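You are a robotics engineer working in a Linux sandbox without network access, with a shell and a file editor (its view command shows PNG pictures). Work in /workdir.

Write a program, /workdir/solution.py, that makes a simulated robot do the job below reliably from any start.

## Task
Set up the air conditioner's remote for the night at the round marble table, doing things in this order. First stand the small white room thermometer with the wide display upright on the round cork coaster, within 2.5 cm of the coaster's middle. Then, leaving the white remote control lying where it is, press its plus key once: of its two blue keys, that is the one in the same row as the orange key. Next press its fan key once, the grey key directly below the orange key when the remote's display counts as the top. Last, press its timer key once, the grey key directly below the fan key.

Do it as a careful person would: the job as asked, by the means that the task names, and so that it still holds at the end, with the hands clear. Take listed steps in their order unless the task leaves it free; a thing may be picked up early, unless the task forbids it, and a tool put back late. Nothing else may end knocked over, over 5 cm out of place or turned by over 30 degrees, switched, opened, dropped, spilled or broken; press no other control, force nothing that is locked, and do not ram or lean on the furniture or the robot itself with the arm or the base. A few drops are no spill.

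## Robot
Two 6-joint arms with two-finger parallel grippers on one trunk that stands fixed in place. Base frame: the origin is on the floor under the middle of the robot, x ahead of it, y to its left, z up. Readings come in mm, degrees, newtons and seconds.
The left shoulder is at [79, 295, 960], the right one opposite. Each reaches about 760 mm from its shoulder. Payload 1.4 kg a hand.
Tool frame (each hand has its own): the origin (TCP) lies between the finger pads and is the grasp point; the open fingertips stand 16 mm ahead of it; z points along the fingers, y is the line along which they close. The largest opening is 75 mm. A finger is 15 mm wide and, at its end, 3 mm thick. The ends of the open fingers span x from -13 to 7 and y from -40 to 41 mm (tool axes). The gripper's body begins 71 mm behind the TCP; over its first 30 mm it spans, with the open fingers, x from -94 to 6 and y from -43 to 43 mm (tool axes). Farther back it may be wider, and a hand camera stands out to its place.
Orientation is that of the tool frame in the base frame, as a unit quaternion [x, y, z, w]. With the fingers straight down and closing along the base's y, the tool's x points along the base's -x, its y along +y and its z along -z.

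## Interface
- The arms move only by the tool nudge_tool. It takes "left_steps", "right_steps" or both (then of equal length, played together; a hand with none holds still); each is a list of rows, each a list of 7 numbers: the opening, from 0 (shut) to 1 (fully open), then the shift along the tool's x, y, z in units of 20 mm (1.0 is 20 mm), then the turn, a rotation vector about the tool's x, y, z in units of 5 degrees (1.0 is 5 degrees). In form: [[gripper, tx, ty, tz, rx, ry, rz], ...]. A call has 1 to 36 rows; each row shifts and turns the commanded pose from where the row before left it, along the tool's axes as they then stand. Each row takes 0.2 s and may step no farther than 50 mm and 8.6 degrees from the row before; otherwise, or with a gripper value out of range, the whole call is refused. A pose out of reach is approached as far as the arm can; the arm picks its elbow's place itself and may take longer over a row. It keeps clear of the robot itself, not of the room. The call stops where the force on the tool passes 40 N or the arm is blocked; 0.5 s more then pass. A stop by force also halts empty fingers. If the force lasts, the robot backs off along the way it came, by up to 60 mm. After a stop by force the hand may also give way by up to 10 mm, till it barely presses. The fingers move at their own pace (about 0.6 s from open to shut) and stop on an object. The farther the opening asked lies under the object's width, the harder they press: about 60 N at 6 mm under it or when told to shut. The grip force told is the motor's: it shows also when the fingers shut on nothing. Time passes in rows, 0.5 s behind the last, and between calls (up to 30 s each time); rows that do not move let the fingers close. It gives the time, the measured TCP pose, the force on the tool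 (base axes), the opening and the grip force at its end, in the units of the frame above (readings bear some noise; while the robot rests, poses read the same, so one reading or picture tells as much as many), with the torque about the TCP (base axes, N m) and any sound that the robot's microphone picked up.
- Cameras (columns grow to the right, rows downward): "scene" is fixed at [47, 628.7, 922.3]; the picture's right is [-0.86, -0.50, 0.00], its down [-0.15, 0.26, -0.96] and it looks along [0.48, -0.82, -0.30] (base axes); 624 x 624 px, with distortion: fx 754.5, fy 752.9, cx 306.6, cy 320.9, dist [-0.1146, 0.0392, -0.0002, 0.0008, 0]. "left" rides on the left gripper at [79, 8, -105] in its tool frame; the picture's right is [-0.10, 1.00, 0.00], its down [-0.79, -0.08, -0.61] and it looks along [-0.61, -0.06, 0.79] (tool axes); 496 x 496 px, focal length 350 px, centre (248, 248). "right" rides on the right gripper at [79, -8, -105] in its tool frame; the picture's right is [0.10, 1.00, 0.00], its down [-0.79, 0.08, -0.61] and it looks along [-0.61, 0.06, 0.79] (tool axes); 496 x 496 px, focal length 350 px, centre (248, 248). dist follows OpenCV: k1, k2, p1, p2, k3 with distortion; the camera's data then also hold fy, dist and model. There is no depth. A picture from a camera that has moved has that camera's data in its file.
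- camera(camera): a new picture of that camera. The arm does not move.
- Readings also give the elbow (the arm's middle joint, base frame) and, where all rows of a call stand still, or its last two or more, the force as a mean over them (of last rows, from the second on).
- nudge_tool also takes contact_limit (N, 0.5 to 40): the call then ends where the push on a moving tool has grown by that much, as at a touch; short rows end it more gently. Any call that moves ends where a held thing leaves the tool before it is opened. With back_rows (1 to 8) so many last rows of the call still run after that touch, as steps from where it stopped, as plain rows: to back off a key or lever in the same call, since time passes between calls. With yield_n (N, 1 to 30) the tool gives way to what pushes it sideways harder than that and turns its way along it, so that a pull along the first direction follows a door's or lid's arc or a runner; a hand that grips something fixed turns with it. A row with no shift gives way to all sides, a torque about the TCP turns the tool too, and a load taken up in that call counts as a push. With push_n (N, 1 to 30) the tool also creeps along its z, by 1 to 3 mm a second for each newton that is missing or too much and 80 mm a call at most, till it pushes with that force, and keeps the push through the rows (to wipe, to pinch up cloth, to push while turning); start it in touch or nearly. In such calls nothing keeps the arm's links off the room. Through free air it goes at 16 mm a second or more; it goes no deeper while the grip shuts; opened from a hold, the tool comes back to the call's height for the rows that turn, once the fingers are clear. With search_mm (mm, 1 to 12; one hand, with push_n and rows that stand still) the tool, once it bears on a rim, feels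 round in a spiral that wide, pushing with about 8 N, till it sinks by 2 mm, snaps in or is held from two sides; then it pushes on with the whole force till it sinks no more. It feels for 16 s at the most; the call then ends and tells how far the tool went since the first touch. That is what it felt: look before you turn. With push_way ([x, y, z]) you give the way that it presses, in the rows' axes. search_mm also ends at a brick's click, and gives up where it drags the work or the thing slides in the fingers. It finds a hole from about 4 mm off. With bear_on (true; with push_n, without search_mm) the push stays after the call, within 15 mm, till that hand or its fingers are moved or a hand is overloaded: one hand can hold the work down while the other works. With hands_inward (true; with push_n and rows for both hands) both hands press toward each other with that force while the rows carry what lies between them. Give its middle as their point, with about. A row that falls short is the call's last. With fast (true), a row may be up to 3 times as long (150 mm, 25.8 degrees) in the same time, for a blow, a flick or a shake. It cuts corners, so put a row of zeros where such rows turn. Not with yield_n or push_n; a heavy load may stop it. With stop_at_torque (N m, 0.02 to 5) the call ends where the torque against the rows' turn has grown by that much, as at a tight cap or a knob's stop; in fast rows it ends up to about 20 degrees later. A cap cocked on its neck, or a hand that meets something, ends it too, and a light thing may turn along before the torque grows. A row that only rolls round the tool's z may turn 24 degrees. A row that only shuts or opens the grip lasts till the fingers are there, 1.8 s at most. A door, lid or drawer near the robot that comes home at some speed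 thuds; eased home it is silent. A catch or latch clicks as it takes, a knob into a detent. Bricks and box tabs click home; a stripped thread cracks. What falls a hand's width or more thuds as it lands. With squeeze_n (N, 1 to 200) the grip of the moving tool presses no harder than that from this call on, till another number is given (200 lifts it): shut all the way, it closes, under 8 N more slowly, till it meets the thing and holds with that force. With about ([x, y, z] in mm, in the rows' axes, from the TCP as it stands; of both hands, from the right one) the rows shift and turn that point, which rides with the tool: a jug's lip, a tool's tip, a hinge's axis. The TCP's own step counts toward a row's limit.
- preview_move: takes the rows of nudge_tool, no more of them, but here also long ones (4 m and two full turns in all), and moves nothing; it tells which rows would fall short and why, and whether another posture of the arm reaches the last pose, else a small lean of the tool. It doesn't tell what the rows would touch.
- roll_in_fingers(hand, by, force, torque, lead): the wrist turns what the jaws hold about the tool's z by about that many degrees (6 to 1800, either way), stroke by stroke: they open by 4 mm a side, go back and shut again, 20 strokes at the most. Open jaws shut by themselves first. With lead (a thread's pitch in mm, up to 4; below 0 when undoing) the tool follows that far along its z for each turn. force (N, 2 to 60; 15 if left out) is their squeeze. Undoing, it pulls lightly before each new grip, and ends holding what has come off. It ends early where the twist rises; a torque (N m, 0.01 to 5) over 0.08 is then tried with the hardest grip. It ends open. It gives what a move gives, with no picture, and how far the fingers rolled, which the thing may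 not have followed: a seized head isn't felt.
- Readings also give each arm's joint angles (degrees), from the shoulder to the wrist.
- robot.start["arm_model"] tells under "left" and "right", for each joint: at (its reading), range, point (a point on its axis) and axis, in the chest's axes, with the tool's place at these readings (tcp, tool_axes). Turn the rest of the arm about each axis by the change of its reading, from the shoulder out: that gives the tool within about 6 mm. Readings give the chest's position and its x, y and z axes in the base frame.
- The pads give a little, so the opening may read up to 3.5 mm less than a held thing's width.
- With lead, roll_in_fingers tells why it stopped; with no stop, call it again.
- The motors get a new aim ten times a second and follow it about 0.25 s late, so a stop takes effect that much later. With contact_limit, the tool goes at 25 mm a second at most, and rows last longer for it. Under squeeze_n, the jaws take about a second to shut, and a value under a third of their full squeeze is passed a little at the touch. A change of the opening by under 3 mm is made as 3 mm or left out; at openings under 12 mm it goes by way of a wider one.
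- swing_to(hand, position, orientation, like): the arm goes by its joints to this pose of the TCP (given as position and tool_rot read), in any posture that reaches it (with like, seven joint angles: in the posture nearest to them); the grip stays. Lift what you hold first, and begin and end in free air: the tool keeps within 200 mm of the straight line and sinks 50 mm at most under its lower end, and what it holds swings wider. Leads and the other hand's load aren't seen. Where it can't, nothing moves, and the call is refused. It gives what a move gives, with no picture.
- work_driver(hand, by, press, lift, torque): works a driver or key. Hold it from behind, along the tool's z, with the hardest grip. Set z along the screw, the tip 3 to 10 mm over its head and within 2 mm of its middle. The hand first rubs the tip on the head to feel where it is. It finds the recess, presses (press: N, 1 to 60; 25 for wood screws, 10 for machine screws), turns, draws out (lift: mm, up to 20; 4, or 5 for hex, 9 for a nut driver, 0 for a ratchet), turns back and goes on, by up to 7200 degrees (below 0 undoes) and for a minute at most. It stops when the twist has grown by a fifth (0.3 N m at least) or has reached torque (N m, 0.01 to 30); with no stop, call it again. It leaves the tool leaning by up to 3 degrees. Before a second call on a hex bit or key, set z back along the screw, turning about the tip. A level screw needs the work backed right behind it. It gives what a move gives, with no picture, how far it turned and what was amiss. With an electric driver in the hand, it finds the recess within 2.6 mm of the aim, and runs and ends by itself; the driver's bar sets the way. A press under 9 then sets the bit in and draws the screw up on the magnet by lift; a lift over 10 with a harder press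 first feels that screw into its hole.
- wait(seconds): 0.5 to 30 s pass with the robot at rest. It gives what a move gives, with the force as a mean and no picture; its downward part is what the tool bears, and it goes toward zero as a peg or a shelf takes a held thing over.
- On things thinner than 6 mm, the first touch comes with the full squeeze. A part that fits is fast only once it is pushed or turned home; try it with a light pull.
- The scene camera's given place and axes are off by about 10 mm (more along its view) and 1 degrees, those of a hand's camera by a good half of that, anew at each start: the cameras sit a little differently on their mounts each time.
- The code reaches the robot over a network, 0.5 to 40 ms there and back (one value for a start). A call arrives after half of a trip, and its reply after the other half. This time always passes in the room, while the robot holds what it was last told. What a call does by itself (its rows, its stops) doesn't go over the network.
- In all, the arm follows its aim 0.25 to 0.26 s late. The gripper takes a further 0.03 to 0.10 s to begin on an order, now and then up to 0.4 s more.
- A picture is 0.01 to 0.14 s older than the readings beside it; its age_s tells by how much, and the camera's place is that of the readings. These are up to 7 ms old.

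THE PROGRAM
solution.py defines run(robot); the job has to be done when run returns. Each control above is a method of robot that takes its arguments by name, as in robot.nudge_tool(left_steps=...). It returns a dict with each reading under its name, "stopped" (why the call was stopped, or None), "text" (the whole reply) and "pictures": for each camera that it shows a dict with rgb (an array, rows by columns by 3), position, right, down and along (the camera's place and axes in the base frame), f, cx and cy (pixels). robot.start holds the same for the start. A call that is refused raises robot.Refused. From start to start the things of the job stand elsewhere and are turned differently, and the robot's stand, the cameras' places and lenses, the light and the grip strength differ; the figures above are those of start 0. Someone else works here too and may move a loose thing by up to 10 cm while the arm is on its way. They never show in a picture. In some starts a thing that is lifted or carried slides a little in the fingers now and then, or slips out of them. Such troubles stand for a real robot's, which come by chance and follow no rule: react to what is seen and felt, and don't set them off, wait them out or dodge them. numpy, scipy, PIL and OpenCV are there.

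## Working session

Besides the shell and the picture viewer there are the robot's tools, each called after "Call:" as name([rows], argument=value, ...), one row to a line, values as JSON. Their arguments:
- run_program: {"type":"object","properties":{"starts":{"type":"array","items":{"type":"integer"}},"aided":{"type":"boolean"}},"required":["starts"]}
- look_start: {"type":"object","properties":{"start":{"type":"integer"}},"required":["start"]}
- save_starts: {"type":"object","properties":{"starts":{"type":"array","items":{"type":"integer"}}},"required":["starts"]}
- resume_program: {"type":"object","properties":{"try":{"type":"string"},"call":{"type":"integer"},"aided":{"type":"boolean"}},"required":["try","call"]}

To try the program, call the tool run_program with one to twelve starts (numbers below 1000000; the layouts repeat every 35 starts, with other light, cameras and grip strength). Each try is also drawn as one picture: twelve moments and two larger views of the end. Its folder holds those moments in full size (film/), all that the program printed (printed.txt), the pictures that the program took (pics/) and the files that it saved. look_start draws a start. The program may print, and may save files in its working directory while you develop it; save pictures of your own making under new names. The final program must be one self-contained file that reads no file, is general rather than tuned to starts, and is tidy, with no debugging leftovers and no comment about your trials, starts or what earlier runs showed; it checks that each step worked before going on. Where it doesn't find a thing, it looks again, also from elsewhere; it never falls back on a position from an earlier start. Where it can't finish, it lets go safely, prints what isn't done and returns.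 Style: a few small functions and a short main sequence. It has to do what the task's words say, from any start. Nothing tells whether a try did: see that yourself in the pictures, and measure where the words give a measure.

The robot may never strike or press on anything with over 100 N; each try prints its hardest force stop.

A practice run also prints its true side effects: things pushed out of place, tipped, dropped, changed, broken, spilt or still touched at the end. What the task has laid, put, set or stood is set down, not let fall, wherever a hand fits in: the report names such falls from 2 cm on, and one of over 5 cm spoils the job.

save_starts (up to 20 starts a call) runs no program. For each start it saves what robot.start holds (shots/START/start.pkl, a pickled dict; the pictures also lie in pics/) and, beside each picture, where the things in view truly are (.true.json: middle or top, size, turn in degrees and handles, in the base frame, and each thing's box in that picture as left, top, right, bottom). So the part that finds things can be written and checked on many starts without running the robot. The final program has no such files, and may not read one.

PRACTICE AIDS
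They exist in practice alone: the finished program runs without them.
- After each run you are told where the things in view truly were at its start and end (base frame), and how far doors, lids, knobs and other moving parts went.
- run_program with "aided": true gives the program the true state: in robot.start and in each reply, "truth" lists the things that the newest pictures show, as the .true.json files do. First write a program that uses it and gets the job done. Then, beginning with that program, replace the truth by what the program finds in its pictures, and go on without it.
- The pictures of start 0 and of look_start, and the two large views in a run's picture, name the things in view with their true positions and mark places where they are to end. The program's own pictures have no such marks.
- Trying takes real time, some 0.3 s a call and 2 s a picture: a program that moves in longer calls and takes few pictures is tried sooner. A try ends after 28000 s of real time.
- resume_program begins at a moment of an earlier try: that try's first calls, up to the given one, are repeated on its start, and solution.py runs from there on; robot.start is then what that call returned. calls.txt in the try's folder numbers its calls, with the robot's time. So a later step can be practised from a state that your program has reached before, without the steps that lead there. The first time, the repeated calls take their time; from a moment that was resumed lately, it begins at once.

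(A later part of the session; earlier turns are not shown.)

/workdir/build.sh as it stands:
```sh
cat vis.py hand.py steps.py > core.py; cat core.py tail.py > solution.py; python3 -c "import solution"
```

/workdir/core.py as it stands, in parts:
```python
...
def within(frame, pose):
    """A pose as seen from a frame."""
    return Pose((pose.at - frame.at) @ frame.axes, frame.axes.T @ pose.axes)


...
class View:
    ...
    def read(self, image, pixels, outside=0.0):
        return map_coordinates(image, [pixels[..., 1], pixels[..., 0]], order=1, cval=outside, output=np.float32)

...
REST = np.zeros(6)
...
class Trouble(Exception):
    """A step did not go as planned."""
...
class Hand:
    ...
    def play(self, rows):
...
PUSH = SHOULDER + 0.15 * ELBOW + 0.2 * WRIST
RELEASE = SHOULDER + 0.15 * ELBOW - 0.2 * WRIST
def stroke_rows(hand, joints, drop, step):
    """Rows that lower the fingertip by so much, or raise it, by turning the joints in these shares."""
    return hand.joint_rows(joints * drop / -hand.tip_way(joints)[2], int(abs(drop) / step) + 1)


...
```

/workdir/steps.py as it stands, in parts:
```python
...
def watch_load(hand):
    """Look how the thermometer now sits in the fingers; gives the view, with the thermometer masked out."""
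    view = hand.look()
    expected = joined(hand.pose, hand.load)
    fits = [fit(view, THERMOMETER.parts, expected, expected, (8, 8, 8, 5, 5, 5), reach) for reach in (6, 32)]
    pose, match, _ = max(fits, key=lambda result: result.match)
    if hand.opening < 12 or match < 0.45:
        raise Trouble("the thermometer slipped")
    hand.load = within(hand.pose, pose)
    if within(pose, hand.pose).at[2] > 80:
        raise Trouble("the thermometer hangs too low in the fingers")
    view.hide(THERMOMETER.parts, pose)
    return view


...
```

Call:
run_program(starts=[29,69,118,126,128], aided=true)

```text
start 29: the program ran to its end; ended at 252 s after 254 calls; force stops 0; side effects: none; picture: runs/040_start29/film.png
truly, at the start (base frame, mm): room thermometer middle [281.0, 5.0, 592.0], turned -90.0 degrees; coaster top [581.0, 116.0, 556.0], turned -84.0 degrees; white remote plus key middle [418.0, -129.0, 573.0], slid to -0.0 (shut 0.0, open 1.0); white remote fan key middle [396.0, -95.0, 573.0], slid to -0.0 (shut 0.0, open 1.0); white remote timer key middle [377.0, -96.0, 573.0], slid to -0.0 (shut 0.0, open 1.0); white remote light key middle [379.0, -131.0, 573.0], slid to -0.0 (shut 0.0, open 1.0); white remote minus key middle [398.0, -130.0, 573.0], slid to -0.0 (shut 0.0, open 1.0); white remote turbo key middle [378.0, -114.0, 573.0], slid to -0.0 (shut 0.0, open 1.0); white remote swing key middle [397.0, -113.0, 573.0], slid to -0.0 (shut 0.0, open 1.0); white remote mode key middle [417.0, -111.0, 573.0], slid to -0.0 (shut 0.0, open 1.0); coaster middle [581.0, 116.0, 553.0], turned -84.0 degrees; white remote power key middle [416.0, -94.0, 573.0], slid to -0.0 (shut 0.0, open 1.0); white remote control middle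 [397.0, -113.0, 561.0], turned -86.0 degrees; round marble table middle [444.0, -82.0, 275.0], turned -90.0 degrees; remote stand middle [624.0, -162.0, 600.0], turned -90.0 degrees
truly, at the end (base frame, mm): room thermometer middle [288.0, -21.0, 592.0], turned -91.0 degrees; white remote plus key middle [418.0, -129.0, 573.0], slid to -0.0 (shut 0.0, open 1.0); white remote fan key middle [396.0, -95.0, 573.0], slid to -0.0 (shut 0.0, open 1.0); white remote timer key middle [377.0, -96.0, 573.0], slid to -0.0 (shut 0.0, open 1.0); white remote light key middle [379.0, -131.0, 573.0], slid to -0.0 (shut 0.0, open 1.0); white remote minus key middle [398.0, -130.0, 573.0], slid to -0.0 (shut 0.0, open 1.0); white remote turbo key middle [378.0, -114.0, 573.0], slid to -0.0 (shut 0.0, open 1.0); white remote swing key middle [397.0, -113.0, 573.0], slid to -0.0 (shut 0.0, open 1.0); white remote mode key middle [417.0, -111.0, 573.0], slid to -0.0 (shut 0.0, open 1.0); white remote control middle [397.0, -113.0, 561.0], turned -86.0 degrees; white remote power key middle [416.0, -94.0, 573.0], slid to -0.0 (shut 0.0, open 1.0); coaster middle [581.0, 116.0, 553.0], turned -84.0 degrees; remote stand middle [624.0, -162.0, 600.0], turned -90.0 degrees; round marble table middle [444.0, -82.0, 275.0], turned -90.0 degrees
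truly, parts that move: white remote plus key slides from 0 (shut) to 1 (open) mm: -0 at the start, -0 to -0 on the way, -0 at the end; white remote fan key slides from 0 (shut) to 1 (open) mm: -0 at the start, -0 to -0 on the way, -0 at the end; white remote timer key slides from 0 (shut) to 1 (open) mm: -0 at the start, -0 to -0 on the way, -0 at the end; white remote light key slides from 0 (shut) to 1 (open) mm: -0 at the start, -0 to -0 on the way, -0 at the end; white remote minus key slides from 0 (shut) to 1 (open) mm: -0 at the start, -0 to -0 on the way, -0 at the end; white remote turbo key slides from 0 (shut) to 1 (open) mm: -0 at the start, -0 to -0 on the way, -0 at the end; white remote swing key slides from 0 (shut) to 1 (open) mm: -0 at the start, -0 to -0 on the way, -0 at the end; white remote mode key slides from 0 (shut) to 1 (open) mm: -0 at the start, -0 to -0 on the way, -0 at the end
0 [] lean 49
RELEASE [([282.0, 1.0, 592.0], [550.0, 635.0], 0)] el 131
1 [] lean 49
RELEASE [([284.0, -3.0, 592.0], [550.0, 634.0], 0)] el 130
2 [] lean 49
RELEASE [([286.0, -9.0, 592.0], [550.0, 634.0], 0)] el 129
3 ['[-0.  5. -4.] r[5. 0. 0.]'] lean 54
RELEASE [([287.0, -14.0, 593.0], [550.0, 636.0], 1)] el 130
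4 ['[-1.  4. -4.] r[ 5.  0. -0.]'] lean 57
RELEASE [([288.0, -21.0, 593.0], [550.0, 636.0], 1)] el 128
heard  looks 87

start 69: the program ran to its end; ended at 266 s after 265 calls; force stops 0; side effects: none; picture: runs/040_start69/film.png
truly, at the start (base frame, mm): room thermometer middle [529.0, 54.0, 592.0], turned -90.0 degrees; coaster top [687.0, 77.0, 556.0], turned 23.0 degrees; white remote plus key middle [468.0, -79.0, 573.0], slid to -0.0 (shut 0.0, open 1.0); white remote fan key middle [446.0, -45.0, 573.0], slid to -0.0 (shut 0.0, open 1.0); white remote timer key middle [427.0, -46.0, 573.0], slid to -0.0 (shut 0.0, open 1.0); white remote light key middle [429.0, -82.0, 573.0], slid to -0.0 (shut 0.0, open 1.0); white remote minus key middle [448.0, -80.0, 573.0], slid to -0.0 (shut 0.0, open 1.0); white remote turbo key middle [428.0, -64.0, 573.0], slid to -0.0 (shut 0.0, open 1.0); white remote swing key middle [447.0, -63.0, 573.0], slid to -0.0 (shut 0.0, open 1.0); white remote mode key middle [467.0, -61.0, 573.0], slid to -0.0 (shut 0.0, open 1.0); white remote control middle [447.0, -63.0, 561.0], turned -86.0 degrees; white remote power key middle [466.0, -44.0, 573.0], slid to -0.0 (shut 0.0, open 1.0); round marble table middle [494.0, -32.0, 275.0], turned -90.0 degrees; remote stand middle [674.0, -112.0, 600.0], turned -90.0 degrees; coaster middle [687.0, 77.0, 553.0], turned 23.0 degrees
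truly, at the end (base frame, mm): room thermometer middle [547.0, 42.0, 592.0], turned -90.0 degrees; coaster top [687.0, 77.0, 556.0], turned 23.0 degrees; white remote plus key middle [468.0, -79.0, 573.0], slid to -0.0 (shut 0.0, open 1.0); white remote fan key middle [446.0, -45.0, 573.0], slid to -0.0 (shut 0.0, open 1.0); white remote timer key middle [427.0, -46.0, 573.0], slid to -0.0 (shut 0.0, open 1.0); white remote light key middle [429.0, -82.0, 573.0], slid to -0.0 (shut 0.0, open 1.0); white remote minus key middle [448.0, -80.0, 573.0], slid to -0.0 (shut 0.0, open 1.0); white remote turbo key middle [428.0, -64.0, 573.0], slid to -0.0 (shut 0.0, open 1.0); white remote swing key middle [447.0, -63.0, 573.0], slid to -0.0 (shut 0.0, open 1.0); white remote mode key middle [467.0, -61.0, 573.0], slid to -0.0 (shut 0.0, open 1.0); white remote control middle [447.0, -63.0, 561.0], turned -86.0 degrees; white remote power key middle [466.0, -44.0, 573.0], slid to -0.0 (shut 0.0, open 1.0); remote stand middle [674.0, -112.0, 600.0], turned -90.0 degrees
truly, parts that move: white remote plus key slides from 0 (shut) to 1 (open) mm: -0 at the start, -0 to -0 on the way, -0 at the end; white remote fan key slides from 0 (shut) to 1 (open) mm: -0 at the start, -0 to -0 on the way, -0 at the end; white remote timer key slides from 0 (shut) to 1 (open) mm: -0 at the start, -0 to -0 on the way, -0 at the end; white remote light key slides from 0 (shut) to 1 (open) mm: -0 at the start, -0 to -0 on the way, -0 at the end; white remote minus key slides from 0 (shut) to 1 (open) mm: -0 at the start, -0 to -0 on the way, -0 at the end; white remote turbo key slides from 0 (shut) to 1 (open) mm: -0 at the start, -0 to -0 on the way, -0 at the end; white remote swing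 key slides from 0 (shut) to 1 (open) mm: -0 at the start, -0 to -0 on the way, -0 at the end; white remote mode key slides from 0 (shut) to 1 (open) mm: -0 at the start, -0 to -0 on the way, -0 at the end
0 ['[-0.  4. -4.] r[4. 0. 0.]'] lean 54
RELEASE [([530.0, 52.0, 592.0], [550.0, 634.0], 0)] el 62
1 [] lean 53
RELEASE [([536.0, 50.0, 592.0], [550.0, 634.0], 0)] el 57
2 ['[-0.  4. -3.] r[3. 0. 0.]'] lean 54
RELEASE [([538.0, 48.0, 592.0], [550.0, 634.0], 0)] el 57
3 ['[ 3. -1. -5.] r[-1. -1. -1.]'] lean 50
RELEASE [([541.0, 46.0, 592.0], [550.0, 634.0], 0)] el 54
4 [] lean 50
RELEASE [([547.0, 43.0, 592.0], [550.0, 634.0], 0)] el 52
heard  looks 85

start 118: the program ran to its end; ended at 245 s after 234 calls; force stops 0; side effects: none; picture: runs/040_start118/film.png
truly, at the start (base frame, mm): room thermometer middle [430.0, 31.0, 592.0], turned -90.0 degrees; coaster top [642.0, 40.0, 556.0], turned -80.0 degrees; white remote plus key middle [518.0, -129.0, 573.0], slid to -0.0 (shut 0.0, open 1.0); white remote fan key middle [496.0, -95.0, 573.0], slid to -0.0 (shut 0.0, open 1.0); white remote timer key middle [477.0, -96.0, 573.0], slid to -0.0 (shut 0.0, open 1.0); white remote light key middle [479.0, -132.0, 573.0], slid to -0.0 (shut 0.0, open 1.0); white remote turbo key middle [478.0, -114.0, 573.0], slid to -0.0 (shut 0.0, open 1.0); white remote minus key middle [498.0, -130.0, 573.0], slid to -0.0 (shut 0.0, open 1.0); white remote swing key middle [497.0, -113.0, 573.0], slid to -0.0 (shut 0.0, open 1.0); white remote mode key middle [517.0, -111.0, 573.0], slid to -0.0 (shut 0.0, open 1.0); white remote control middle [497.0, -113.0, 561.0], turned -86.0 degrees; white remote power key middle [516.0, -94.0, 573.0], slid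 to -0.0 (shut 0.0, open 1.0); coaster middle [642.0, 40.0, 553.0], turned -80.0 degrees; round marble table middle [544.0, -82.0, 275.0], turned -90.0 degrees; remote stand middle [724.0, -162.0, 600.0], turned -90.0 degrees
truly, at the end (base frame, mm): room thermometer middle [439.0, 23.0, 592.0], turned -90.0 degrees; coaster top [642.0, 40.0, 556.0], turned -80.0 degrees; white remote plus key middle [518.0, -129.0, 573.0], slid to -0.0 (shut 0.0, open 1.0); white remote fan key middle [496.0, -95.0, 573.0], slid to -0.0 (shut 0.0, open 1.0); white remote timer key middle [477.0, -96.0, 573.0], slid to -0.0 (shut 0.0, open 1.0); white remote light key middle [479.0, -132.0, 573.0], slid to -0.0 (shut 0.0, open 1.0); white remote minus key middle [498.0, -130.0, 573.0], slid to -0.0 (shut 0.0, open 1.0); white remote turbo key middle [478.0, -114.0, 573.0], slid to -0.0 (shut 0.0, open 1.0); white remote swing key middle [497.0, -113.0, 573.0], slid to -0.0 (shut 0.0, open 1.0); white remote mode key middle [517.0, -111.0, 573.0], slid to -0.0 (shut 0.0, open 1.0); white remote control middle [497.0, -113.0, 561.0], turned -86.0 degrees; white remote power key middle [516.0, -94.0, 573.0], slid to -0.0 (shut 0.0, open 1.0); round marble table middle [544.0, -82.0, 275.0], turned -90.0 degrees
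truly, parts that move: white remote plus key slides from 0 (shut) to 1 (open) mm: -0 at the start, -0 to -0 on the way, -0 at the end; white remote fan key slides from 0 (shut) to 1 (open) mm: -0 at the start, -0 to -0 on the way, -0 at the end; white remote timer key slides from 0 (shut) to 1 (open) mm: -0 at the start, -0 to -0 on the way, -0 at the end; white remote light key slides from 0 (shut) to 1 (open) mm: -0 at the start, -0 to -0 on the way, -0 at the end; white remote turbo key slides from 0 (shut) to 1 (open) mm: -0 at the start, -0 to -0 on the way, -0 at the end; white remote minus key slides from 0 (shut) to 1 (open) mm: -0 at the start, -0 to -0 on the way, -0 at the end; white remote swing key slides from 0 (shut) to 1 (open) mm: -0 at the start, -0 to -0 on the way, -0 at the end; white remote mode key slides from 0 (shut) to 1 (open) mm: -0 at the start, -0 to -0 on the way, -0 at the end
0 [] lean 50
RELEASE [([432.0, 27.0, 593.0], [550.0, 636.0], 1)] el 106
1 [] lean 50
RELEASE [([434.0, 23.0, 593.0], [550.0, 636.0], 1)] el 106
2 [] lean 49
TROUBLE the thermometer hangs too low in the fingers
RELEASE [([437.0, 31.0, 596.0], [552.0, 641.0], 3)] el 107
3 ['[ 4. -0. -0.] r[-0.  0. -1.]'] lean 50
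RELEASE [([437.0, 28.0, 592.0], [550.0, 635.0], 1)] el 106
4 [] lean 50
RELEASE [([439.0, 24.0, 592.0], [550.0, 635.0], 1)] el 104
heard  looks 77

start 126: the program ran to its end; ended at 259 s after 259 calls; force stops 0; side effects: none; picture: runs/040_start126/film.png
truly, at the start (base frame, mm): room thermometer middle [398.0, 179.0, 592.0], turned -90.0 degrees; coaster top [572.0, 120.0, 556.0], turned -3.0 degrees; white remote plus key middle [468.0, -29.0, 573.0], slid to -0.0 (shut 0.0, open 1.0); white remote fan key middle [446.0, 5.0, 573.0], slid to -0.0 (shut 0.0, open 1.0); white remote timer key middle [427.0, 4.0, 573.0], slid to -0.0 (shut 0.0, open 1.0); white remote light key middle [429.0, -31.0, 573.0], slid to -0.0 (shut 0.0, open 1.0); white remote minus key middle [448.0, -30.0, 573.0], slid to -0.0 (shut 0.0, open 1.0); white remote turbo key middle [428.0, -14.0, 573.0], slid to -0.0 (shut 0.0, open 1.0); white remote swing key middle [447.0, -13.0, 573.0], slid to -0.0 (shut 0.0, open 1.0); white remote mode key middle [467.0, -11.0, 573.0], slid to -0.0 (shut 0.0, open 1.0); white remote power key middle [466.0, 6.0, 573.0], slid to -0.0 (shut 0.0, open 1.0); white remote control middle [447.0, -13.0, 561.0], turned -86.0 degrees; white remote battery lid middle [398.0, -16.0, 552.0], slid to 0.0 (shut 0.0, open 54.0); coaster middle [572.0, 120.0, 553.0], turned -3.0 degrees; round marble table middle [495.0, 18.0, 275.0], turned -90.0 degrees; remote stand middle [675.0, -62.0, 600.0], turned -90.0 degrees
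truly, at the end (base frame, mm): room thermometer middle [397.0, 178.0, 592.0], turned -85.0 degrees; coaster top [572.0, 120.0, 556.0], turned -3.0 degrees; white remote plus key middle [468.0, -29.0, 573.0], slid to -0.0 (shut 0.0, open 1.0); white remote fan key middle [446.0, 5.0, 573.0], slid to -0.0 (shut 0.0, open 1.0); white remote timer key middle [427.0, 4.0, 573.0], slid to -0.0 (shut 0.0, open 1.0); white remote light key middle [429.0, -31.0, 573.0], slid to -0.0 (shut 0.0, open 1.0); white remote minus key middle [448.0, -30.0, 573.0], slid to -0.0 (shut 0.0, open 1.0); coaster middle [572.0, 120.0, 553.0], turned -3.0 degrees; white remote turbo key middle [428.0, -14.0, 573.0], slid to -0.0 (shut 0.0, open 1.0); white remote swing key middle [447.0, -13.0, 573.0], slid to -0.0 (shut 0.0, open 1.0); white remote mode key middle [467.0, -11.0, 573.0], slid to -0.0 (shut 0.0, open 1.0); white remote battery lid middle [398.0, -16.0, 552.0], slid to 0.0 (shut 0.0, open 54.0); white remote control middle [447.0, -13.0, 561.0], turned -86.0 degrees; white remote power key middle [466.0, 6.0, 573.0], slid to -0.0 (shut 0.0, open 1.0)
truly, parts that move: white remote plus key slides from 0 (shut) to 1 (open) mm: -0 at the start, -0 to -0 on the way, -0 at the end; white remote fan key slides from 0 (shut) to 1 (open) mm: -0 at the start, -0 to -0 on the way, -0 at the end; white remote timer key slides from 0 (shut) to 1 (open) mm: -0 at the start, -0 to -0 on the way, -0 at the end; white remote light key slides from 0 (shut) to 1 (open) mm: -0 at the start, -0 to -0 on the way, -0 at the end; white remote minus key slides from 0 (shut) to 1 (open) mm: -0 at the start, -0 to -0 on the way, -0 at the end; white remote turbo key slides from 0 (shut) to 1 (open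) mm: -0 at the start, -0 to -0 on the way, -0 at the end; white remote swing key slides from 0 (shut) to 1 (open) mm: -0 at the start, -0 to -0 on the way, -0 at the end; white remote mode key slides from 0 (shut) to 1 (open) mm: -0 at the start, -0 to -0 on the way, -0 at the end
0 [] lean 51
RELEASE [([398.0, 177.0, 592.0], [550.0, 635.0], 1)] el 111
1 [] lean 50
RELEASE [([399.0, 177.0, 592.0], [550.0, 635.0], 0)] el 113
2 [] lean 50
RELEASE [([398.0, 179.0, 593.0], [550.0, 635.0], 1)] el 112
3 [] lean 52
RELEASE [([397.0, 178.0, 592.0], [550.0, 635.0], 1)] el 113
4 ['[-0.  4. -3.] r[4. 0. 0.]'] lean 57
RELEASE [([397.0, 178.0, 592.0], [550.0, 635.0], 1)] el 114
heard  looks 86

start 128: the program ran to its end; ended at 259 s after 254 calls; force stops 0; side effects: none; picture: runs/040_start128/film.png
truly, at the start (base frame, mm): room thermometer middle [492.0, -13.0, 592.0], turned -90.0 degrees; coaster top [598.0, 103.0, 556.0], turned -61.0 degrees; white remote plus key middle [418.0, -129.0, 573.0], slid to -0.0 (shut 0.0, open 1.0); white remote fan key middle [396.0, -95.0, 573.0], slid to -0.0 (shut 0.0, open 1.0); white remote timer key middle [377.0, -96.0, 573.0], slid to -0.0 (shut 0.0, open 1.0); white remote minus key middle [398.0, -130.0, 573.0], slid to -0.0 (shut 0.0, open 1.0); white remote light key middle [379.0, -131.0, 573.0], slid to -0.0 (shut 0.0, open 1.0); white remote mode key middle [417.0, -111.0, 573.0], slid to -0.0 (shut 0.0, open 1.0); white remote swing key middle [397.0, -113.0, 573.0], slid to -0.0 (shut 0.0, open 1.0); white remote turbo key middle [378.0, -114.0, 573.0], slid to -0.0 (shut 0.0, open 1.0); white remote control middle [397.0, -113.0, 561.0], turned -86.0 degrees; white remote power key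 middle [416.0, -94.0, 573.0], slid to -0.0 (shut 0.0, open 1.0); white remote battery lid middle [348.0, -116.0, 552.0], slid to 0.0 (shut 0.0, open 54.0); remote stand middle [624.0, -162.0, 600.0], turned -90.0 degrees; coaster middle [598.0, 103.0, 553.0], turned -61.0 degrees; round marble table middle [444.0, -82.0, 275.0], turned -90.0 degrees
truly, at the end (base frame, mm): room thermometer middle [506.0, -28.0, 592.0], turned -92.0 degrees; coaster top [598.0, 103.0, 556.0], turned -61.0 degrees; white remote plus key middle [418.0, -129.0, 573.0], slid to -0.0 (shut 0.0, open 1.0); white remote fan key middle [396.0, -95.0, 573.0], slid to -0.0 (shut 0.0, open 1.0); white remote timer key middle [377.0, -96.0, 573.0], slid to -0.0 (shut 0.0, open 1.0); white remote light key middle [379.0, -131.0, 573.0], slid to -0.0 (shut 0.0, open 1.0); white remote minus key middle [398.0, -130.0, 573.0], slid to -0.0 (shut 0.0, open 1.0); white remote turbo key middle [378.0, -114.0, 573.0], slid to -0.0 (shut 0.0, open 1.0); white remote swing key middle [397.0, -113.0, 573.0], slid to -0.0 (shut 0.0, open 1.0); white remote mode key middle [417.0, -111.0, 573.0], slid to -0.0 (shut 0.0, open 1.0); white remote control middle [397.0, -113.0, 561.0], turned -86.0 degrees; white remote power key middle [416.0, -94.0, 573.0], slid to -0.0 (shut 0.0, open 1.0); white remote battery lid middle [348.0, -116.0, 552.0], slid to 0.0 (shut 0.0, open 54.0); remote stand middle [624.0, -162.0, 600.0], turned -90.0 degrees; coaster middle [598.0, 103.0, 553.0], turned -61.0 degrees; round marble table middle [444.0, -82.0, 275.0], turned -90.0 degrees
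truly, parts that move: white remote plus key slides from 0 (shut) to 1 (open) mm: -0 at the start, -0 to -0 on the way, -0 at the end; white remote fan key slides from 0 (shut) to 1 (open) mm: -0 at the start, -0 to -0 on the way, -0 at the end; white remote timer key slides from 0 (shut) to 1 (open) mm: -0 at the start, -0 to -0 on the way, -0 at the end; white remote minus key slides from 0 (shut) to 1 (open) mm: -0 at the start, -0 to -0 on the way, -0 at the end; white remote light key slides from 0 (shut) to 1 (open) mm: -0 at the start, -0 to -0 on the way, -0 at the end; white remote mode key slides from 0 (shut) to 1 (open) mm: -0 at the start, -0 to -0 on the way, -0 at the end; white remote swing key slides from 0 (shut) to 1 (open) mm: -0 at the start, -0 to -0 on the way, -0 at the end; white remote turbo key slides from 0 (shut) to 1 (open) mm: -0 at the start, -0 to -0 on the way, -0 at the end
0 ['[-0.  3. -3.] r[3. 0. 0.]', '[-0.  3. -2.] r[3. 0. 0.]'] lean 52
RELEASE [([494.0, -14.0, 594.0], [549.0, 639.0], 4)] el 81
1 ['[-1.  4. -4.] r[4. 1. 0.]', '[-0.  5. -3.] r[ 4.  0. -0.]', '[ 0.  5. -4.] r[4. 0. 0.]'] lean 62
RELEASE [([496.0, -17.0, 593.0], [550.0, 636.0], 1)] el 83
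2 ['[-0.  4. -4.] r[4. 0. 0.]'] lean 56
RELEASE [([500.0, -22.0, 592.0], [550.0, 635.0], 1)] el 79
3 [] lean 50
RELEASE [([503.0, -25.0, 592.0], [550.0, 634.0], 0)] el 74
4 [] lean 49
RELEASE [([506.0, -28.0, 592.0], [550.0, 634.0], 0)] el 72
heard  looks 85
```

```bash
cd /workdir && python3 - <<'EOF'
s=open('steps.py').read()
a='''    if within(pose, hand.pose).at[2] > 80:
        raise Trouble("the thermometer hangs too low in the fingers")
'''
b='''    grip = within(pose, hand.pose)
    if grip.at[2] > 80 or grip.axes[2, 2] > -0.5:
        raise Trouble("the thermometer has slid or swung too far in the fingers")
'''
assert a in s; open('steps.py','w').write(s.replace(a,b))
EOF
sh build.sh; cat exp17.py; cat st6.py
```

```text
import json
def _run(robot):
    global PUSH
    rng = np.random.default_rng(int(abs(robot.start['right_position'][0] * 100)))
    park(Hand(robot, "left"))
    hand = Hand(robot, "right")
    remote, = survey(hand, [REMOTE])
    hand.set_grip(0)
    out = []
    for n in range(480):
        key = ('plus', 'fan', 'timer')[n % 3]
        b = lambda *a: a[int(rng.integers(len(a)))]
        P = dict(fresh=b(0, 1), hold=b(1, 3), depth=b(11, 13), dl=b(0, 3), e=b(.05, .15), key=key)
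        PUSH = SHOULDER + P['e'] * ELBOW + 0.2 * WRIST
        P['lean'] = np.interp(apart(placed(remote, KEYS[key]), hand.shoulder), (430, 570), (29, 43)) + P['dl']
        target = placed(remote, KEYS[key]); direction = heading(target - hand.shoulder)
        axes = aim(direction, P['lean'])
        try:
            c0 = hand.clicks
            if P['fresh']:
                radius, swing, lean = LOOKOUTS[b(0, 0, 1)]
                perch(hand, radius, heading(hand.table - hand.shoulder) - swing, lean)
                target = target + rng.normal(0, 5, 3) * (1, 1, .5)
            hand.move(target + 55 * UP + 55 * flat(direction) - axes @ TIP, axes)
            hand.play(hand.joint_rows(3 * ELBOW, 3))
            for i, goal in enumerate((28, 18, 10, 10, 10, 10, 10)):
                if i == 2 or n < 3: remote = track(hand.look(), REMOTE, remote, 40)
                height, shift = _sight(hand, remote, key)
                if height < 4: raise Trouble('low')
                if height < 15 and np.linalg.norm(shift) < 2.5: break
                hand.play(hand.tip_rows(shift, 6) + stroke_rows(hand, PUSH, max(0, height - goal), 5))
            else: raise Trouble('unsettled')
            c1 = hand.clicks; sh = shift @ turn(UP, direction)
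            P.update(el=hand.joints[3], true_lean=np.degrees(np.arccos(-hand.pose.axes[2, 2])), height=height, mx=sh[0], my=sh[1], stops=i, r=apart(target, hand.shoulder), rx=remote.at[0], ry=remote.at[1])
            hand.play(stroke_rows(hand, PUSH, height + P['depth'], 2.5) + [REST] * P['hold'] + stroke_rows(hand, RELEASE, -28 - P['depth'], 12))
            P.update(n=hand.clicks - c1, early=c1 - c0)
        except (Trouble, robot.Refused) as t:
            P['trouble'] = str(t)
            with suppress(Trouble): hand.move(hand.pose.at + 30 * UP)
        out.append({k: (v if isinstance(v, (str, int)) else float(v)) for k, v in P.items()})
        _LOOKS.clear(); del _LOG[:-8]; _TXT.clear()
    json.dump(out, open('res.json', 'w'))
    _LOG.clear()
import json,glob,collections,sys
D=[]
for f in sorted(sum((glob.glob(f'runs/{r}_*/res.json') for r in sys.argv[1:]),[])):
    a=json.load(open(f)); D+=[p for p in a if 'n' in p]
    print(f[5:-9],dict(collections.Counter(p.get('n',p.get('trouble')) for p in a)),'early',sum(p.get('early',0) for p in a))
    for i,p in enumerate(a):
        if p.get('n',0)>1 or p.get('early'): print('   ',i,' '.join(f'{k} {round(v,2) if isinstance(v,float) else v}' for k,v in p.items() if k not in ('rx','ry','lean','r','early')))
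for k in D[0]:
    V=sorted({p[k] for p in D})
    if len(V)<4 and k not in ('n','early'): print(k,*[f"{v}: multi {sum(p['n']>1 for p in D if p[k]==v)} none {sum(p['n']==0 for p in D if p[k]==v)} of {sum(p[k]==v for p in D)};" for v in V])
```

```bash
cd /workdir && python3 - <<'EOF'
s=open('exp17.py').read()
s=s.replace("P = dict(fresh=b(0, 1), hold=b(1, 3), depth=b(11, 13), dl=b(0, 3), e=b(.05, .15), key=key)","P = dict(fresh=b(0, 1), split=b(0, 1, 1), depth=13, dl=3, e=.15, key=key)")
a="""            hand.play(stroke_rows(hand, PUSH, height + P['depth'], 2.5) + [REST] * P['hold'] + stroke_rows(hand, RELEASE, -28 - P['depth'], 12))
"""
b="""            down, up = stroke_rows(hand, PUSH, height + P['depth'], 2.5), stroke_rows(hand, RELEASE, -28 - P['depth'], 12)
            if P['split']:
                hand.play(down); P['down'] = hand.clicks - c1; hand.play(up)
            else: hand.play(down + [REST] + up); P['down'] = -1
"""
assert a in s; open('exp20.py','w').write(s.replace(a,b))
EOF
cat core.py tail.py exp20.py > solution.py; python3 -c "import solution"
```

```text
(no output)
```

Call:
run_program(starts=[124,129,163,175,178,190], aided=true)

```text
start 124: the program ran to its end; ended at 6504 s after 4233 calls; force stops 0; side effects: none; picture: runs/041_start124/film.png
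truly, at the start (base frame, mm): room thermometer middle [487.0, 66.0, 592.0], turned -90.0 degrees; coaster top [610.0, 40.0, 556.0], turned -91.0 degrees; white remote plus key middle [468.0, -129.0, 573.0], slid to -0.0 (shut 0.0, open 1.0); white remote fan key middle [446.0, -95.0, 573.0], slid to -0.0 (shut 0.0, open 1.0); white remote timer key middle [427.0, -96.0, 573.0], slid to -0.0 (shut 0.0, open 1.0); white remote light key middle [429.0, -132.0, 573.0], slid to -0.0 (shut 0.0, open 1.0); white remote minus key middle [448.0, -130.0, 573.0], slid to -0.0 (shut 0.0, open 1.0); white remote turbo key middle [428.0, -114.0, 573.0], slid to -0.0 (shut 0.0, open 1.0); white remote swing key middle [447.0, -113.0, 573.0], slid to -0.0 (shut 0.0, open 1.0); white remote mode key middle [467.0, -111.0, 573.0], slid to -0.0 (shut 0.0, open 1.0); white remote control middle [447.0, -113.0, 561.0], turned -86.0 degrees; white remote power key middle [466.0, -94.0, 573.0], slid to -0.0 (shut 0.0, open 1.0); white remote battery lid middle [398.0, -116.0, 552.0], slid to 0.0 (shut 0.0, open 54.0); coaster middle [610.0, 40.0, 553.0], turned -91.0 degrees; remote stand middle [674.0, -162.0, 600.0], turned -90.0 degrees; round marble table middle [494.0, -82.0, 275.0], turned -90.0 degrees
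truly, at the end (base frame, mm): room thermometer middle [487.0, 66.0, 592.0], turned -90.0 degrees; coaster top [610.0, 40.0, 556.0], turned -91.0 degrees; white remote plus key middle [449.0, -140.0, 573.0], slid to -0.0 (shut 0.0, open 1.0); white remote fan key middle [426.0, -107.0, 573.0], slid to -0.0 (shut 0.0, open 1.0); white remote timer key middle [407.0, -109.0, 573.0], slid to -0.0 (shut 0.0, open 1.0); white remote swing key middle [428.0, -124.0, 573.0], slid to -0.0 (shut 0.0, open 1.0); white remote turbo key middle [409.0, -126.0, 573.0], slid to -0.0 (shut 0.0, open 1.0); white remote power key middle [446.0, -105.0, 573.0], slid to -0.0 (shut 0.0, open 1.0); white remote mode key middle [448.0, -122.0, 573.0], slid to -0.0 (shut 0.0, open 1.0); white remote control middle [428.0, -124.0, 561.0], turned -84.0 degrees; white remote minus key middle [429.0, -142.0, 573.0], slid to -0.0 (shut 0.0, open 1.0); white remote light key middle [411.0, -144.0, 573.0], slid to -0.0 (shut 0.0, open 1.0); round marble table middle [495.0, -82.0, 275.0], turned -90.0 degrees; coaster middle [610.0, 40.0, 553.0], turned -91.0 degrees; remote stand middle [674.0, -162.0, 600.0], turned -90.0 degrees
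truly, parts that move: white remote plus key slides from 0 (shut) to 1 (open) mm: -0 at the start, -0 to 1.2 on the way, -0 at the end; white remote fan key slides from 0 (shut) to 1 (open) mm: -0 at the start, -0 to 1.2 on the way, -0 at the end; white remote timer key slides from 0 (shut) to 1 (open) mm: -0 at the start, -0 to 1.2 on the way, -0 at the end; white remote light key slides from 0 (shut) to 1 (open) mm: -0 at the start, -0 to -0 on the way, -0 at the end; white remote minus key slides from 0 (shut) to 1 (open) mm: -0 at the start, -0 to -0 on the way, -0 at the end; white remote turbo key slides from 0 (shut) to 1 (open) mm: -0 at the start, -0 to -0 on the way, -0 at the end; white remote swing key slides from 0 (shut) to 1 (open) mm: -0 at the start, -0 to -0 on the way, -0 at the end; white remote mode key slides from 0 (shut) to 1 (open) mm: -0 at the start, -0 to -0 on the way, -0 at the end
heard  looks 0

start 129: the program ran to its end; ended at 6742 s after 4198 calls; force stops 0; side effects: none; picture: runs/041_start129/film.png
truly, at the start (base frame, mm): room thermometer middle [448.0, 153.0, 592.0], turned -90.0 degrees; coaster top [628.0, 160.0, 556.0], turned 129.0 degrees; white remote plus key middle [518.0, -29.0, 573.0], slid to -0.0 (shut 0.0, open 1.0); white remote fan key middle [496.0, 5.0, 573.0], slid to -0.0 (shut 0.0, open 1.0); white remote timer key middle [477.0, 4.0, 573.0], slid to -0.0 (shut 0.0, open 1.0); coaster middle [628.0, 160.0, 553.0], turned 129.0 degrees; white remote light key middle [479.0, -32.0, 573.0], slid to -0.0 (shut 0.0, open 1.0); white remote turbo key middle [478.0, -14.0, 573.0], slid to -0.0 (shut 0.0, open 1.0); white remote minus key middle [498.0, -30.0, 573.0], slid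 to -0.0 (shut 0.0, open 1.0); white remote power key middle [516.0, 6.0, 573.0], slid to -0.0 (shut 0.0, open 1.0); white remote swing key middle [497.0, -13.0, 573.0], slid to -0.0 (shut 0.0, open 1.0); white remote mode key middle [517.0, -11.0, 573.0], slid to -0.0 (shut 0.0, open 1.0); white remote control middle [497.0, -13.0, 561.0], turned -86.0 degrees; round marble table middle [545.0, 18.0, 275.0], turned -90.0 degrees
truly, at the end (base frame, mm): room thermometer middle [448.0, 153.0, 592.0], turned -90.0 degrees; coaster top [628.0, 160.0, 556.0], turned 129.0 degrees; white remote plus key middle [510.0, -34.0, 573.0], slid to -0.0 (shut 0.0, open 1.0); white remote fan key middle [486.0, -2.0, 573.0], slid to -0.0 (shut 0.0, open 1.0); white remote timer key middle [467.0, -4.0, 573.0], slid to -0.0 (shut 0.0, open 1.0); white remote turbo key middle [469.0, -22.0, 573.0], slid to -0.0 (shut 0.0, open 1.0); white remote swing key middle [488.0, -19.0, 573.0], slid to -0.0 (shut 0.0, open 1.0); white remote light key middle [471.0, -39.0, 573.0], slid to -0.0 (shut 0.0, open 1.0); white remote power key middle [506.0, 1.0, 573.0], slid to -0.0 (shut 0.0, open 1.0); white remote control middle [488.0, -19.0, 561.0], turned -83.0 degrees; white remote minus key middle [490.0, -37.0, 573.0], slid to -0.0 (shut 0.0, open 1.0); white remote mode key middle [508.0, -17.0, 573.0], slid to -0.0 (shut 0.0, open 1.0); white remote battery lid middle [439.0, -25.0, 552.0], slid to 0.0 (shut 0.0, open 54.0); round marble table middle [545.0, 18.0, 275.0], turned -90.0 degrees; coaster middle [628.0, 160.0, 553.0], turned 129.0 degrees; remote stand middle [724.0, -62.0, 600.0], turned -90.0 degrees
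truly, parts that move: white remote plus key slides from 0 (shut) to 1 (open) mm: -0 at the start, -0 to 1.2 on the way, -0 at the end; white remote fan key slides from 0 (shut) to 1 (open) mm: -0 at the start, -0 to 1.2 on the way, -0 at the end; white remote timer key slides from 0 (shut) to 1 (open) mm: -0 at the start, -0 to 1.2 on the way, -0 at the end; white remote light key slides from 0 (shut) to 1 (open) mm: -0 at the start, -0 to -0 on the way, -0 at the end; white remote turbo key slides from 0 (shut) to 1 (open) mm: -0 at the start, -0 to -0 on the way, -0 at the end; white remote minus key slides from 0 (shut) to 1 (open) mm: -0 at the start, -0 to -0 on the way, -0 at the end; white remote power key slides from 0 (shut) to 1 (open) mm: -0 at the start, -0 to -0 on the way, -0 at the end; white remote swing key slides from 0 (shut) to 1 (open) mm: -0 at the start, -0 to -0 on the way, -0 at the end
heard  looks 0

start 163: the program ran to its end; ended at 6490 s after 4184 calls; force stops 0; side effects: none; picture: runs/041_start163/film.png
truly, at the start (base frame, mm): room thermometer middle [492.0, -13.0, 592.0], turned -90.0 degrees; coaster top [598.0, 103.0, 556.0], turned -61.0 degrees; white remote plus key middle [418.0, -129.0, 573.0], slid to -0.0 (shut 0.0, open 1.0); white remote fan key middle [396.0, -95.0, 573.0], slid to -0.0 (shut 0.0, open 1.0); white remote timer key middle [377.0, -96.0, 573.0], slid to -0.0 (shut 0.0, open 1.0); white remote power key middle [416.0, -94.0, 573.0], slid to -0.0 (shut 0.0, open 1.0); white remote light key middle [379.0, -131.0, 573.0], slid to -0.0 (shut 0.0, open 1.0); white remote minus key middle [398.0, -130.0, 573.0], slid to -0.0 (shut 0.0, open 1.0); white remote turbo key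 middle [378.0, -114.0, 573.0], slid to -0.0 (shut 0.0, open 1.0); white remote swing key middle [397.0, -113.0, 573.0], slid to -0.0 (shut 0.0, open 1.0); white remote mode key middle [417.0, -111.0, 573.0], slid to -0.0 (shut 0.0, open 1.0); white remote control middle [397.0, -113.0, 561.0], turned -86.0 degrees; coaster middle [598.0, 103.0, 553.0], turned -61.0 degrees; round marble table middle [444.0, -82.0, 275.0], turned -90.0 degrees; remote stand middle [624.0, -162.0, 600.0], turned -90.0 degrees
truly, at the end (base frame, mm): room thermometer middle [492.0, -13.0, 592.0], turned -90.0 degrees; coaster top [598.0, 103.0, 556.0], turned -61.0 degrees; white remote plus key middle [399.0, -138.0, 573.0], slid to -0.0 (shut 0.0, open 1.0); white remote fan key middle [375.0, -105.0, 573.0], slid to -0.0 (shut 0.0, open 1.0); white remote timer key middle [356.0, -107.0, 573.0], slid to -0.0 (shut 0.0, open 1.0); white remote swing key middle [377.0, -122.0, 573.0], slid to -0.0 (shut 0.0, open 1.0); white remote power key middle [395.0, -103.0, 573.0], slid to -0.0 (shut 0.0, open 1.0); white remote turbo key middle [358.0, -124.0, 573.0], slid to -0.0 (shut 0.0, open 1.0); white remote mode key middle [397.0, -121.0, 573.0], slid to -0.0 (shut 0.0, open 1.0); white remote control middle [377.0, -122.0, 561.0], turned -85.0 degrees; white remote minus key middle [379.0, -140.0, 573.0], slid to -0.0 (shut 0.0, open 1.0); white remote light key middle [360.0, -142.0, 573.0], slid to -0.0 (shut 0.0, open 1.0); round marble table middle [445.0, -82.0, 275.0], turned -90.0 degrees; remote stand middle [624.0, -162.0, 600.0], turned -90.0 degrees; coaster middle [598.0, 103.0, 553.0], turned -61.0 degrees
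truly, parts that move: white remote plus key slides from 0 (shut) to 1 (open) mm: -0 at the start, -0 to 1.2 on the way, -0 at the end; white remote fan key slides from 0 (shut) to 1 (open) mm: -0 at the start, -0 to 1.2 on the way, -0 at the end; white remote timer key slides from 0 (shut) to 1 (open) mm: -0 at the start, -0 to 1.2 on the way, -0 at the end; white remote power key slides from 0 (shut) to 1 (open) mm: -0 at the start, -0 to -0 on the way, -0 at the end; white remote light key slides from 0 (shut) to 1 (open) mm: -0 at the start, -0 to -0 on the way, -0 at the end; white remote minus key slides from 0 (shut) to 1 (open) mm: -0 at the start, -0 to -0 on the way, -0 at the end; white remote turbo key slides from 0 (shut) to 1 (open) mm: -0 at the start, -0 to -0 on the way, -0 at the end; white remote swing key slides from 0 (shut) to 1 (open) mm: -0 at the start, -0 to -0 on the way, -0 at the end
heard  looks 0

start 175: the program ran to its end; ended at 6613 s after 4218 calls; force stops 0; side effects: none; picture: runs/041_start175/film.png
truly, at the start (base frame, mm): room thermometer middle [434.0, 161.0, 592.0], turned -90.0 degrees; coaster top [630.0, 81.0, 556.0], turned -135.0 degrees; white remote plus key middle [518.0, -79.0, 573.0], slid to -0.0 (shut 0.0, open 1.0); white remote fan key middle [496.0, -45.0, 573.0], slid to -0.0 (shut 0.0, open 1.0); white remote timer key middle [477.0, -46.0, 573.0], slid to -0.0 (shut 0.0, open 1.0); white remote light key middle [479.0, -82.0, 573.0], slid to -0.0 (shut 0.0, open 1.0); white remote turbo key middle [478.0, -64.0, 573.0], slid to -0.0 (shut 0.0, open 1.0); white remote minus key middle [498.0, -80.0, 573.0], slid to -0.0 (shut 0.0, open 1.0); white remote swing key middle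 [497.0, -63.0, 573.0], slid to -0.0 (shut 0.0, open 1.0); white remote mode key middle [517.0, -61.0, 573.0], slid to -0.0 (shut 0.0, open 1.0); white remote control middle [497.0, -63.0, 561.0], turned -86.0 degrees; white remote power key middle [516.0, -44.0, 573.0], slid to -0.0 (shut 0.0, open 1.0); coaster middle [630.0, 81.0, 553.0], turned -135.0 degrees; round marble table middle [544.0, -32.0, 275.0], turned -90.0 degrees; remote stand middle [724.0, -112.0, 600.0], turned -90.0 degrees
truly, at the end (base frame, mm): room thermometer middle [434.0, 161.0, 592.0], turned -90.0 degrees; coaster top [630.0, 81.0, 556.0], turned -135.0 degrees; white remote plus key middle [507.0, -86.0, 573.0], slid to -0.0 (shut 0.0, open 1.0); white remote fan key middle [483.0, -54.0, 573.0], slid to -0.0 (shut 0.0, open 1.0); white remote timer key middle [464.0, -56.0, 573.0], slid to -0.0 (shut 0.0, open 1.0); white remote turbo key middle [466.0, -73.0, 573.0], slid to -0.0 (shut 0.0, open 1.0); white remote swing key middle [485.0, -71.0, 573.0], slid to -0.0 (shut 0.0, open 1.0); white remote power key middle [503.0, -52.0, 573.0], slid to -0.0 (shut 0.0, open 1.0); white remote light key middle [468.0, -91.0, 573.0], slid to -0.0 (shut 0.0, open 1.0); white remote control middle [486.0, -71.0, 561.0], turned -84.0 degrees; white remote mode key middle [505.0, -69.0, 573.0], slid to -0.0 (shut 0.0, open 1.0); white remote minus key middle [487.0, -89.0, 573.0], slid to -0.0 (shut 0.0, open 1.0); round marble table middle [545.0, -32.0, 275.0], turned -90.0 degrees; coaster middle [630.0, 81.0, 553.0], turned -135.0 degrees; remote stand middle [724.0, -112.0, 600.0], turned -90.0 degrees
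truly, parts that move: white remote plus key slides from 0 (shut) to 1 (open) mm: -0 at the start, -0 to 1.2 on the way, -0 at the end; white remote fan key slides from 0 (shut) to 1 (open) mm: -0 at the start, -0 to 1.2 on the way, -0 at the end; white remote timer key slides from 0 (shut) to 1 (open) mm: -0 at the start, -0 to 1.2 on the way, -0 at the end; white remote light key slides from 0 (shut) to 1 (open) mm: -0 at the start, -0 to -0 on the way, -0 at the end; white remote turbo key slides from 0 (shut) to 1 (open) mm: -0 at the start, -0 to -0 on the way, -0 at the end; white remote minus key slides from 0 (shut) to 1 (open) mm: -0 at the start, -0 to -0 on the way, -0 at the end; white remote swing key slides from 0 (shut) to 1 (open) mm: -0 at the start, -0 to -0 on the way, -0 at the end; white remote mode key slides from 0 (shut) to 1 (open) mm: -0 at the start, -0 to -0 on the way, -0 at the end
heard  looks 0

start 178: the program ran to its end; ended at 6479 s after 4210 calls; force stops 0; side effects: none; picture: runs/041_start178/film.png
truly, at the start (base frame, mm): room thermometer middle [344.0, 61.0, 592.0], turned -90.0 degrees; coaster top [671.0, 94.0, 556.0], turned 96.0 degrees; white remote plus key middle [468.0, -79.0, 573.0], slid to -0.0 (shut 0.0, open 1.0); white remote fan key middle [446.0, -45.0, 573.0], slid to -0.0 (shut 0.0, open 1.0); white remote timer key middle [427.0, -46.0, 573.0], slid to -0.0 (shut 0.0, open 1.0); white remote light key middle [429.0, -82.0, 573.0], slid to -0.0 (shut 0.0, open 1.0); white remote turbo key middle [428.0, -64.0, 573.0], slid to -0.0 (shut 0.0, open 1.0); white remote minus key middle [448.0, -80.0, 573.0], slid to -0.0 (shut 0.0, open 1.0); white remote swing key middle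 [447.0, -63.0, 573.0], slid to -0.0 (shut 0.0, open 1.0); white remote mode key middle [467.0, -61.0, 573.0], slid to -0.0 (shut 0.0, open 1.0); white remote power key middle [466.0, -44.0, 573.0], slid to -0.0 (shut 0.0, open 1.0); white remote control middle [447.0, -63.0, 561.0], turned -86.0 degrees; round marble table middle [494.0, -32.0, 275.0], turned -90.0 degrees; coaster middle [671.0, 94.0, 553.0], turned 96.0 degrees; remote stand middle [674.0, -112.0, 600.0], turned -90.0 degrees
truly, at the end (base frame, mm): room thermometer middle [344.0, 61.0, 592.0], turned -90.0 degrees; coaster top [671.0, 94.0, 556.0], turned 96.0 degrees; white remote plus key middle [447.0, -91.0, 573.0], slid to -0.0 (shut 0.0, open 1.0); white remote fan key middle [425.0, -57.0, 573.0], slid to -0.0 (shut 0.0, open 1.0); white remote timer key middle [406.0, -59.0, 573.0], slid to -0.0 (shut 0.0, open 1.0); white remote turbo key middle [407.0, -76.0, 573.0], slid to -0.0 (shut 0.0, open 1.0); white remote swing key middle [426.0, -75.0, 573.0], slid to -0.0 (shut 0.0, open 1.0); white remote power key middle [445.0, -56.0, 573.0], slid to -0.0 (shut 0.0, open 1.0); white remote mode key middle [446.0, -73.0, 573.0], slid to -0.0 (shut 0.0, open 1.0); white remote light key middle [409.0, -94.0, 573.0], slid to -0.0 (shut 0.0, open 1.0); white remote control middle [427.0, -75.0, 561.0], turned -86.0 degrees; white remote minus key middle [427.0, -92.0, 573.0], slid to -0.0 (shut 0.0, open 1.0); round marble table middle [495.0, -32.0, 275.0], turned -90.0 degrees; remote stand middle [674.0, -112.0, 600.0], turned -90.0 degrees; coaster middle [671.0, 94.0, 553.0], turned 96.0 degrees
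truly, parts that move: white remote plus key slides from 0 (shut) to 1 (open) mm: -0 at the start, -0 to 1.2 on the way, -0 at the end; white remote fan key slides from 0 (shut) to 1 (open) mm: -0 at the start, -0 to 1.2 on the way, -0 at the end; white remote timer key slides from 0 (shut) to 1 (open) mm: -0 at the start, -0 to 1.2 on the way, -0 at the end; white remote light key slides from 0 (shut) to 1 (open) mm: -0 at the start, -0 to -0 on the way, -0 at the end; white remote turbo key slides from 0 (shut) to 1 (open) mm: -0 at the start, -0 to -0 on the way, -0 at the end; white remote minus key slides from 0 (shut) to 1 (open) mm: -0 at the start, -0 to -0 on the way, -0 at the end; white remote swing key slides from 0 (shut) to 1 (open) mm: -0 at the start, -0 to -0 on the way, -0 at the end; white remote mode key slides from 0 (shut) to 1 (open) mm: -0 at the start, -0 to -0 on the way, -0 at the end
heard  looks 0

start 190: the program ran to its end; ended at 6385 s after 4181 calls; force stops 0; side effects: none; picture: runs/041_start190/film.png
truly, at the start (base frame, mm): room thermometer middle [339.0, 38.0, 592.0], turned -90.0 degrees; coaster top [546.0, 80.0, 556.0], turned 31.0 degrees; white remote plus key middle [418.0, -79.0, 573.0], slid to -0.0 (shut 0.0, open 1.0); white remote fan key middle [396.0, -45.0, 573.0], slid to -0.0 (shut 0.0, open 1.0); white remote timer key middle [377.0, -46.0, 573.0], slid to -0.0 (shut 0.0, open 1.0); white remote light key middle [379.0, -81.0, 573.0], slid to -0.0 (shut 0.0, open 1.0); white remote minus key middle [398.0, -80.0, 573.0], slid to -0.0 (shut 0.0, open 1.0); white remote turbo key middle [378.0, -64.0, 573.0], slid to -0.0 (shut 0.0, open 1.0); white remote swing key middle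 [397.0, -63.0, 573.0], slid to -0.0 (shut 0.0, open 1.0); white remote mode key middle [417.0, -61.0, 573.0], slid to -0.0 (shut 0.0, open 1.0); white remote control middle [397.0, -63.0, 561.0], turned -86.0 degrees; white remote power key middle [416.0, -44.0, 573.0], slid to -0.0 (shut 0.0, open 1.0); remote stand middle [624.0, -112.0, 600.0], turned -90.0 degrees; coaster middle [546.0, 80.0, 553.0], turned 31.0 degrees; round marble table middle [444.0, -32.0, 275.0], turned -90.0 degrees
truly, at the end (base frame, mm): room thermometer middle [339.0, 38.0, 592.0], turned -90.0 degrees; coaster top [546.0, 80.0, 556.0], turned 31.0 degrees; white remote plus key middle [395.0, -95.0, 573.0], slid to -0.0 (shut 0.0, open 1.0); white remote fan key middle [372.0, -61.0, 573.0], slid to -0.0 (shut 0.0, open 1.0); white remote timer key middle [353.0, -63.0, 573.0], slid to -0.0 (shut 0.0, open 1.0); white remote swing key middle [373.0, -79.0, 573.0], slid to -0.0 (shut 0.0, open 1.0); white remote turbo key middle [355.0, -81.0, 573.0], slid to -0.0 (shut 0.0, open 1.0); white remote power key middle [392.0, -60.0, 573.0], slid to -0.0 (shut 0.0, open 1.0); white remote mode key middle [393.0, -77.0, 573.0], slid to -0.0 (shut 0.0, open 1.0); white remote control middle [374.0, -79.0, 561.0], turned -85.0 degrees; white remote minus key middle [375.0, -96.0, 573.0], slid to -0.0 (shut 0.0, open 1.0); white remote light key middle [356.0, -98.0, 573.0], slid to -0.0 (shut 0.0, open 1.0); round marble table middle [445.0, -32.0, 275.0], turned -90.0 degrees; coaster middle [546.0, 80.0, 553.0], turned 31.0 degrees; remote stand middle [624.0, -112.0, 600.0], turned -90.0 degrees
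truly, parts that move: white remote plus key slides from 0 (shut) to 1 (open) mm: -0 at the start, -0 to 1.2 on the way, -0 at the end; white remote fan key slides from 0 (shut) to 1 (open) mm: -0 at the start, -0 to 1.2 on the way, -0 at the end; white remote timer key slides from 0 (shut) to 1 (open) mm: -0 at the start, -0 to 1.2 on the way, -0 at the end; white remote light key slides from 0 (shut) to 1 (open) mm: -0 at the start, -0 to -0 on the way, -0 at the end; white remote minus key slides from 0 (shut) to 1 (open) mm: -0 at the start, -0 to -0 on the way, -0 at the end; white remote turbo key slides from 0 (shut) to 1 (open) mm: -0 at the start, -0 to -0 on the way, -0 at the end; white remote swing key slides from 0 (shut) to 1 (open) mm: -0 at the start, -0 to -0 on the way, -0 at the end; white remote mode key slides from 0 (shut) to 1 (open) mm: -0 at the start, -0 to -0 on the way, -0 at the end
heard  looks 0
```

```bash
cd /workdir; cp final_v1.py solution.py; python3 st6.py 041
```

```text
041_start124 {1: 480} early 0
041_start129 {1: 480} early 0
041_start163 {1: 479, 2: 1} early 0
    288 fresh 1 split 1 depth 13 dl 3 e 0.15 key plus el 110.4 true_lean 26.5 height 10.24 mx -0.61 my -0.88 stops 3 down 2 n 2
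041_start175 {1: 480} early 0
041_start178 {1: 479, 2: 1} early 0
    335 fresh 1 split 1 depth 13 dl 3 e 0.15 key timer el 101.8 true_lean 26.09 height 8.89 mx -0.11 my -0.58 stops 3 down 2 n 2
041_start190 {1: 480} early 0
fresh 0: multi 0 none 0 of 1411; 1: multi 2 none 0 of 1469;
split 0: multi 0 none 0 of 942; 1: multi 2 none 0 of 1938;
depth 13: multi 2 none 0 of 2880;
dl 3: multi 2 none 0 of 2880;
e 0.15: multi 2 none 0 of 2880;
key fan: multi 0 none 0 of 960; plus: multi 1 none 0 of 960; timer: multi 1 none 0 of 960;
down -1: multi 0 none 0 of 942; 1: multi 0 none 0 of 1936; 2: multi 2 none 0 of 2;
```

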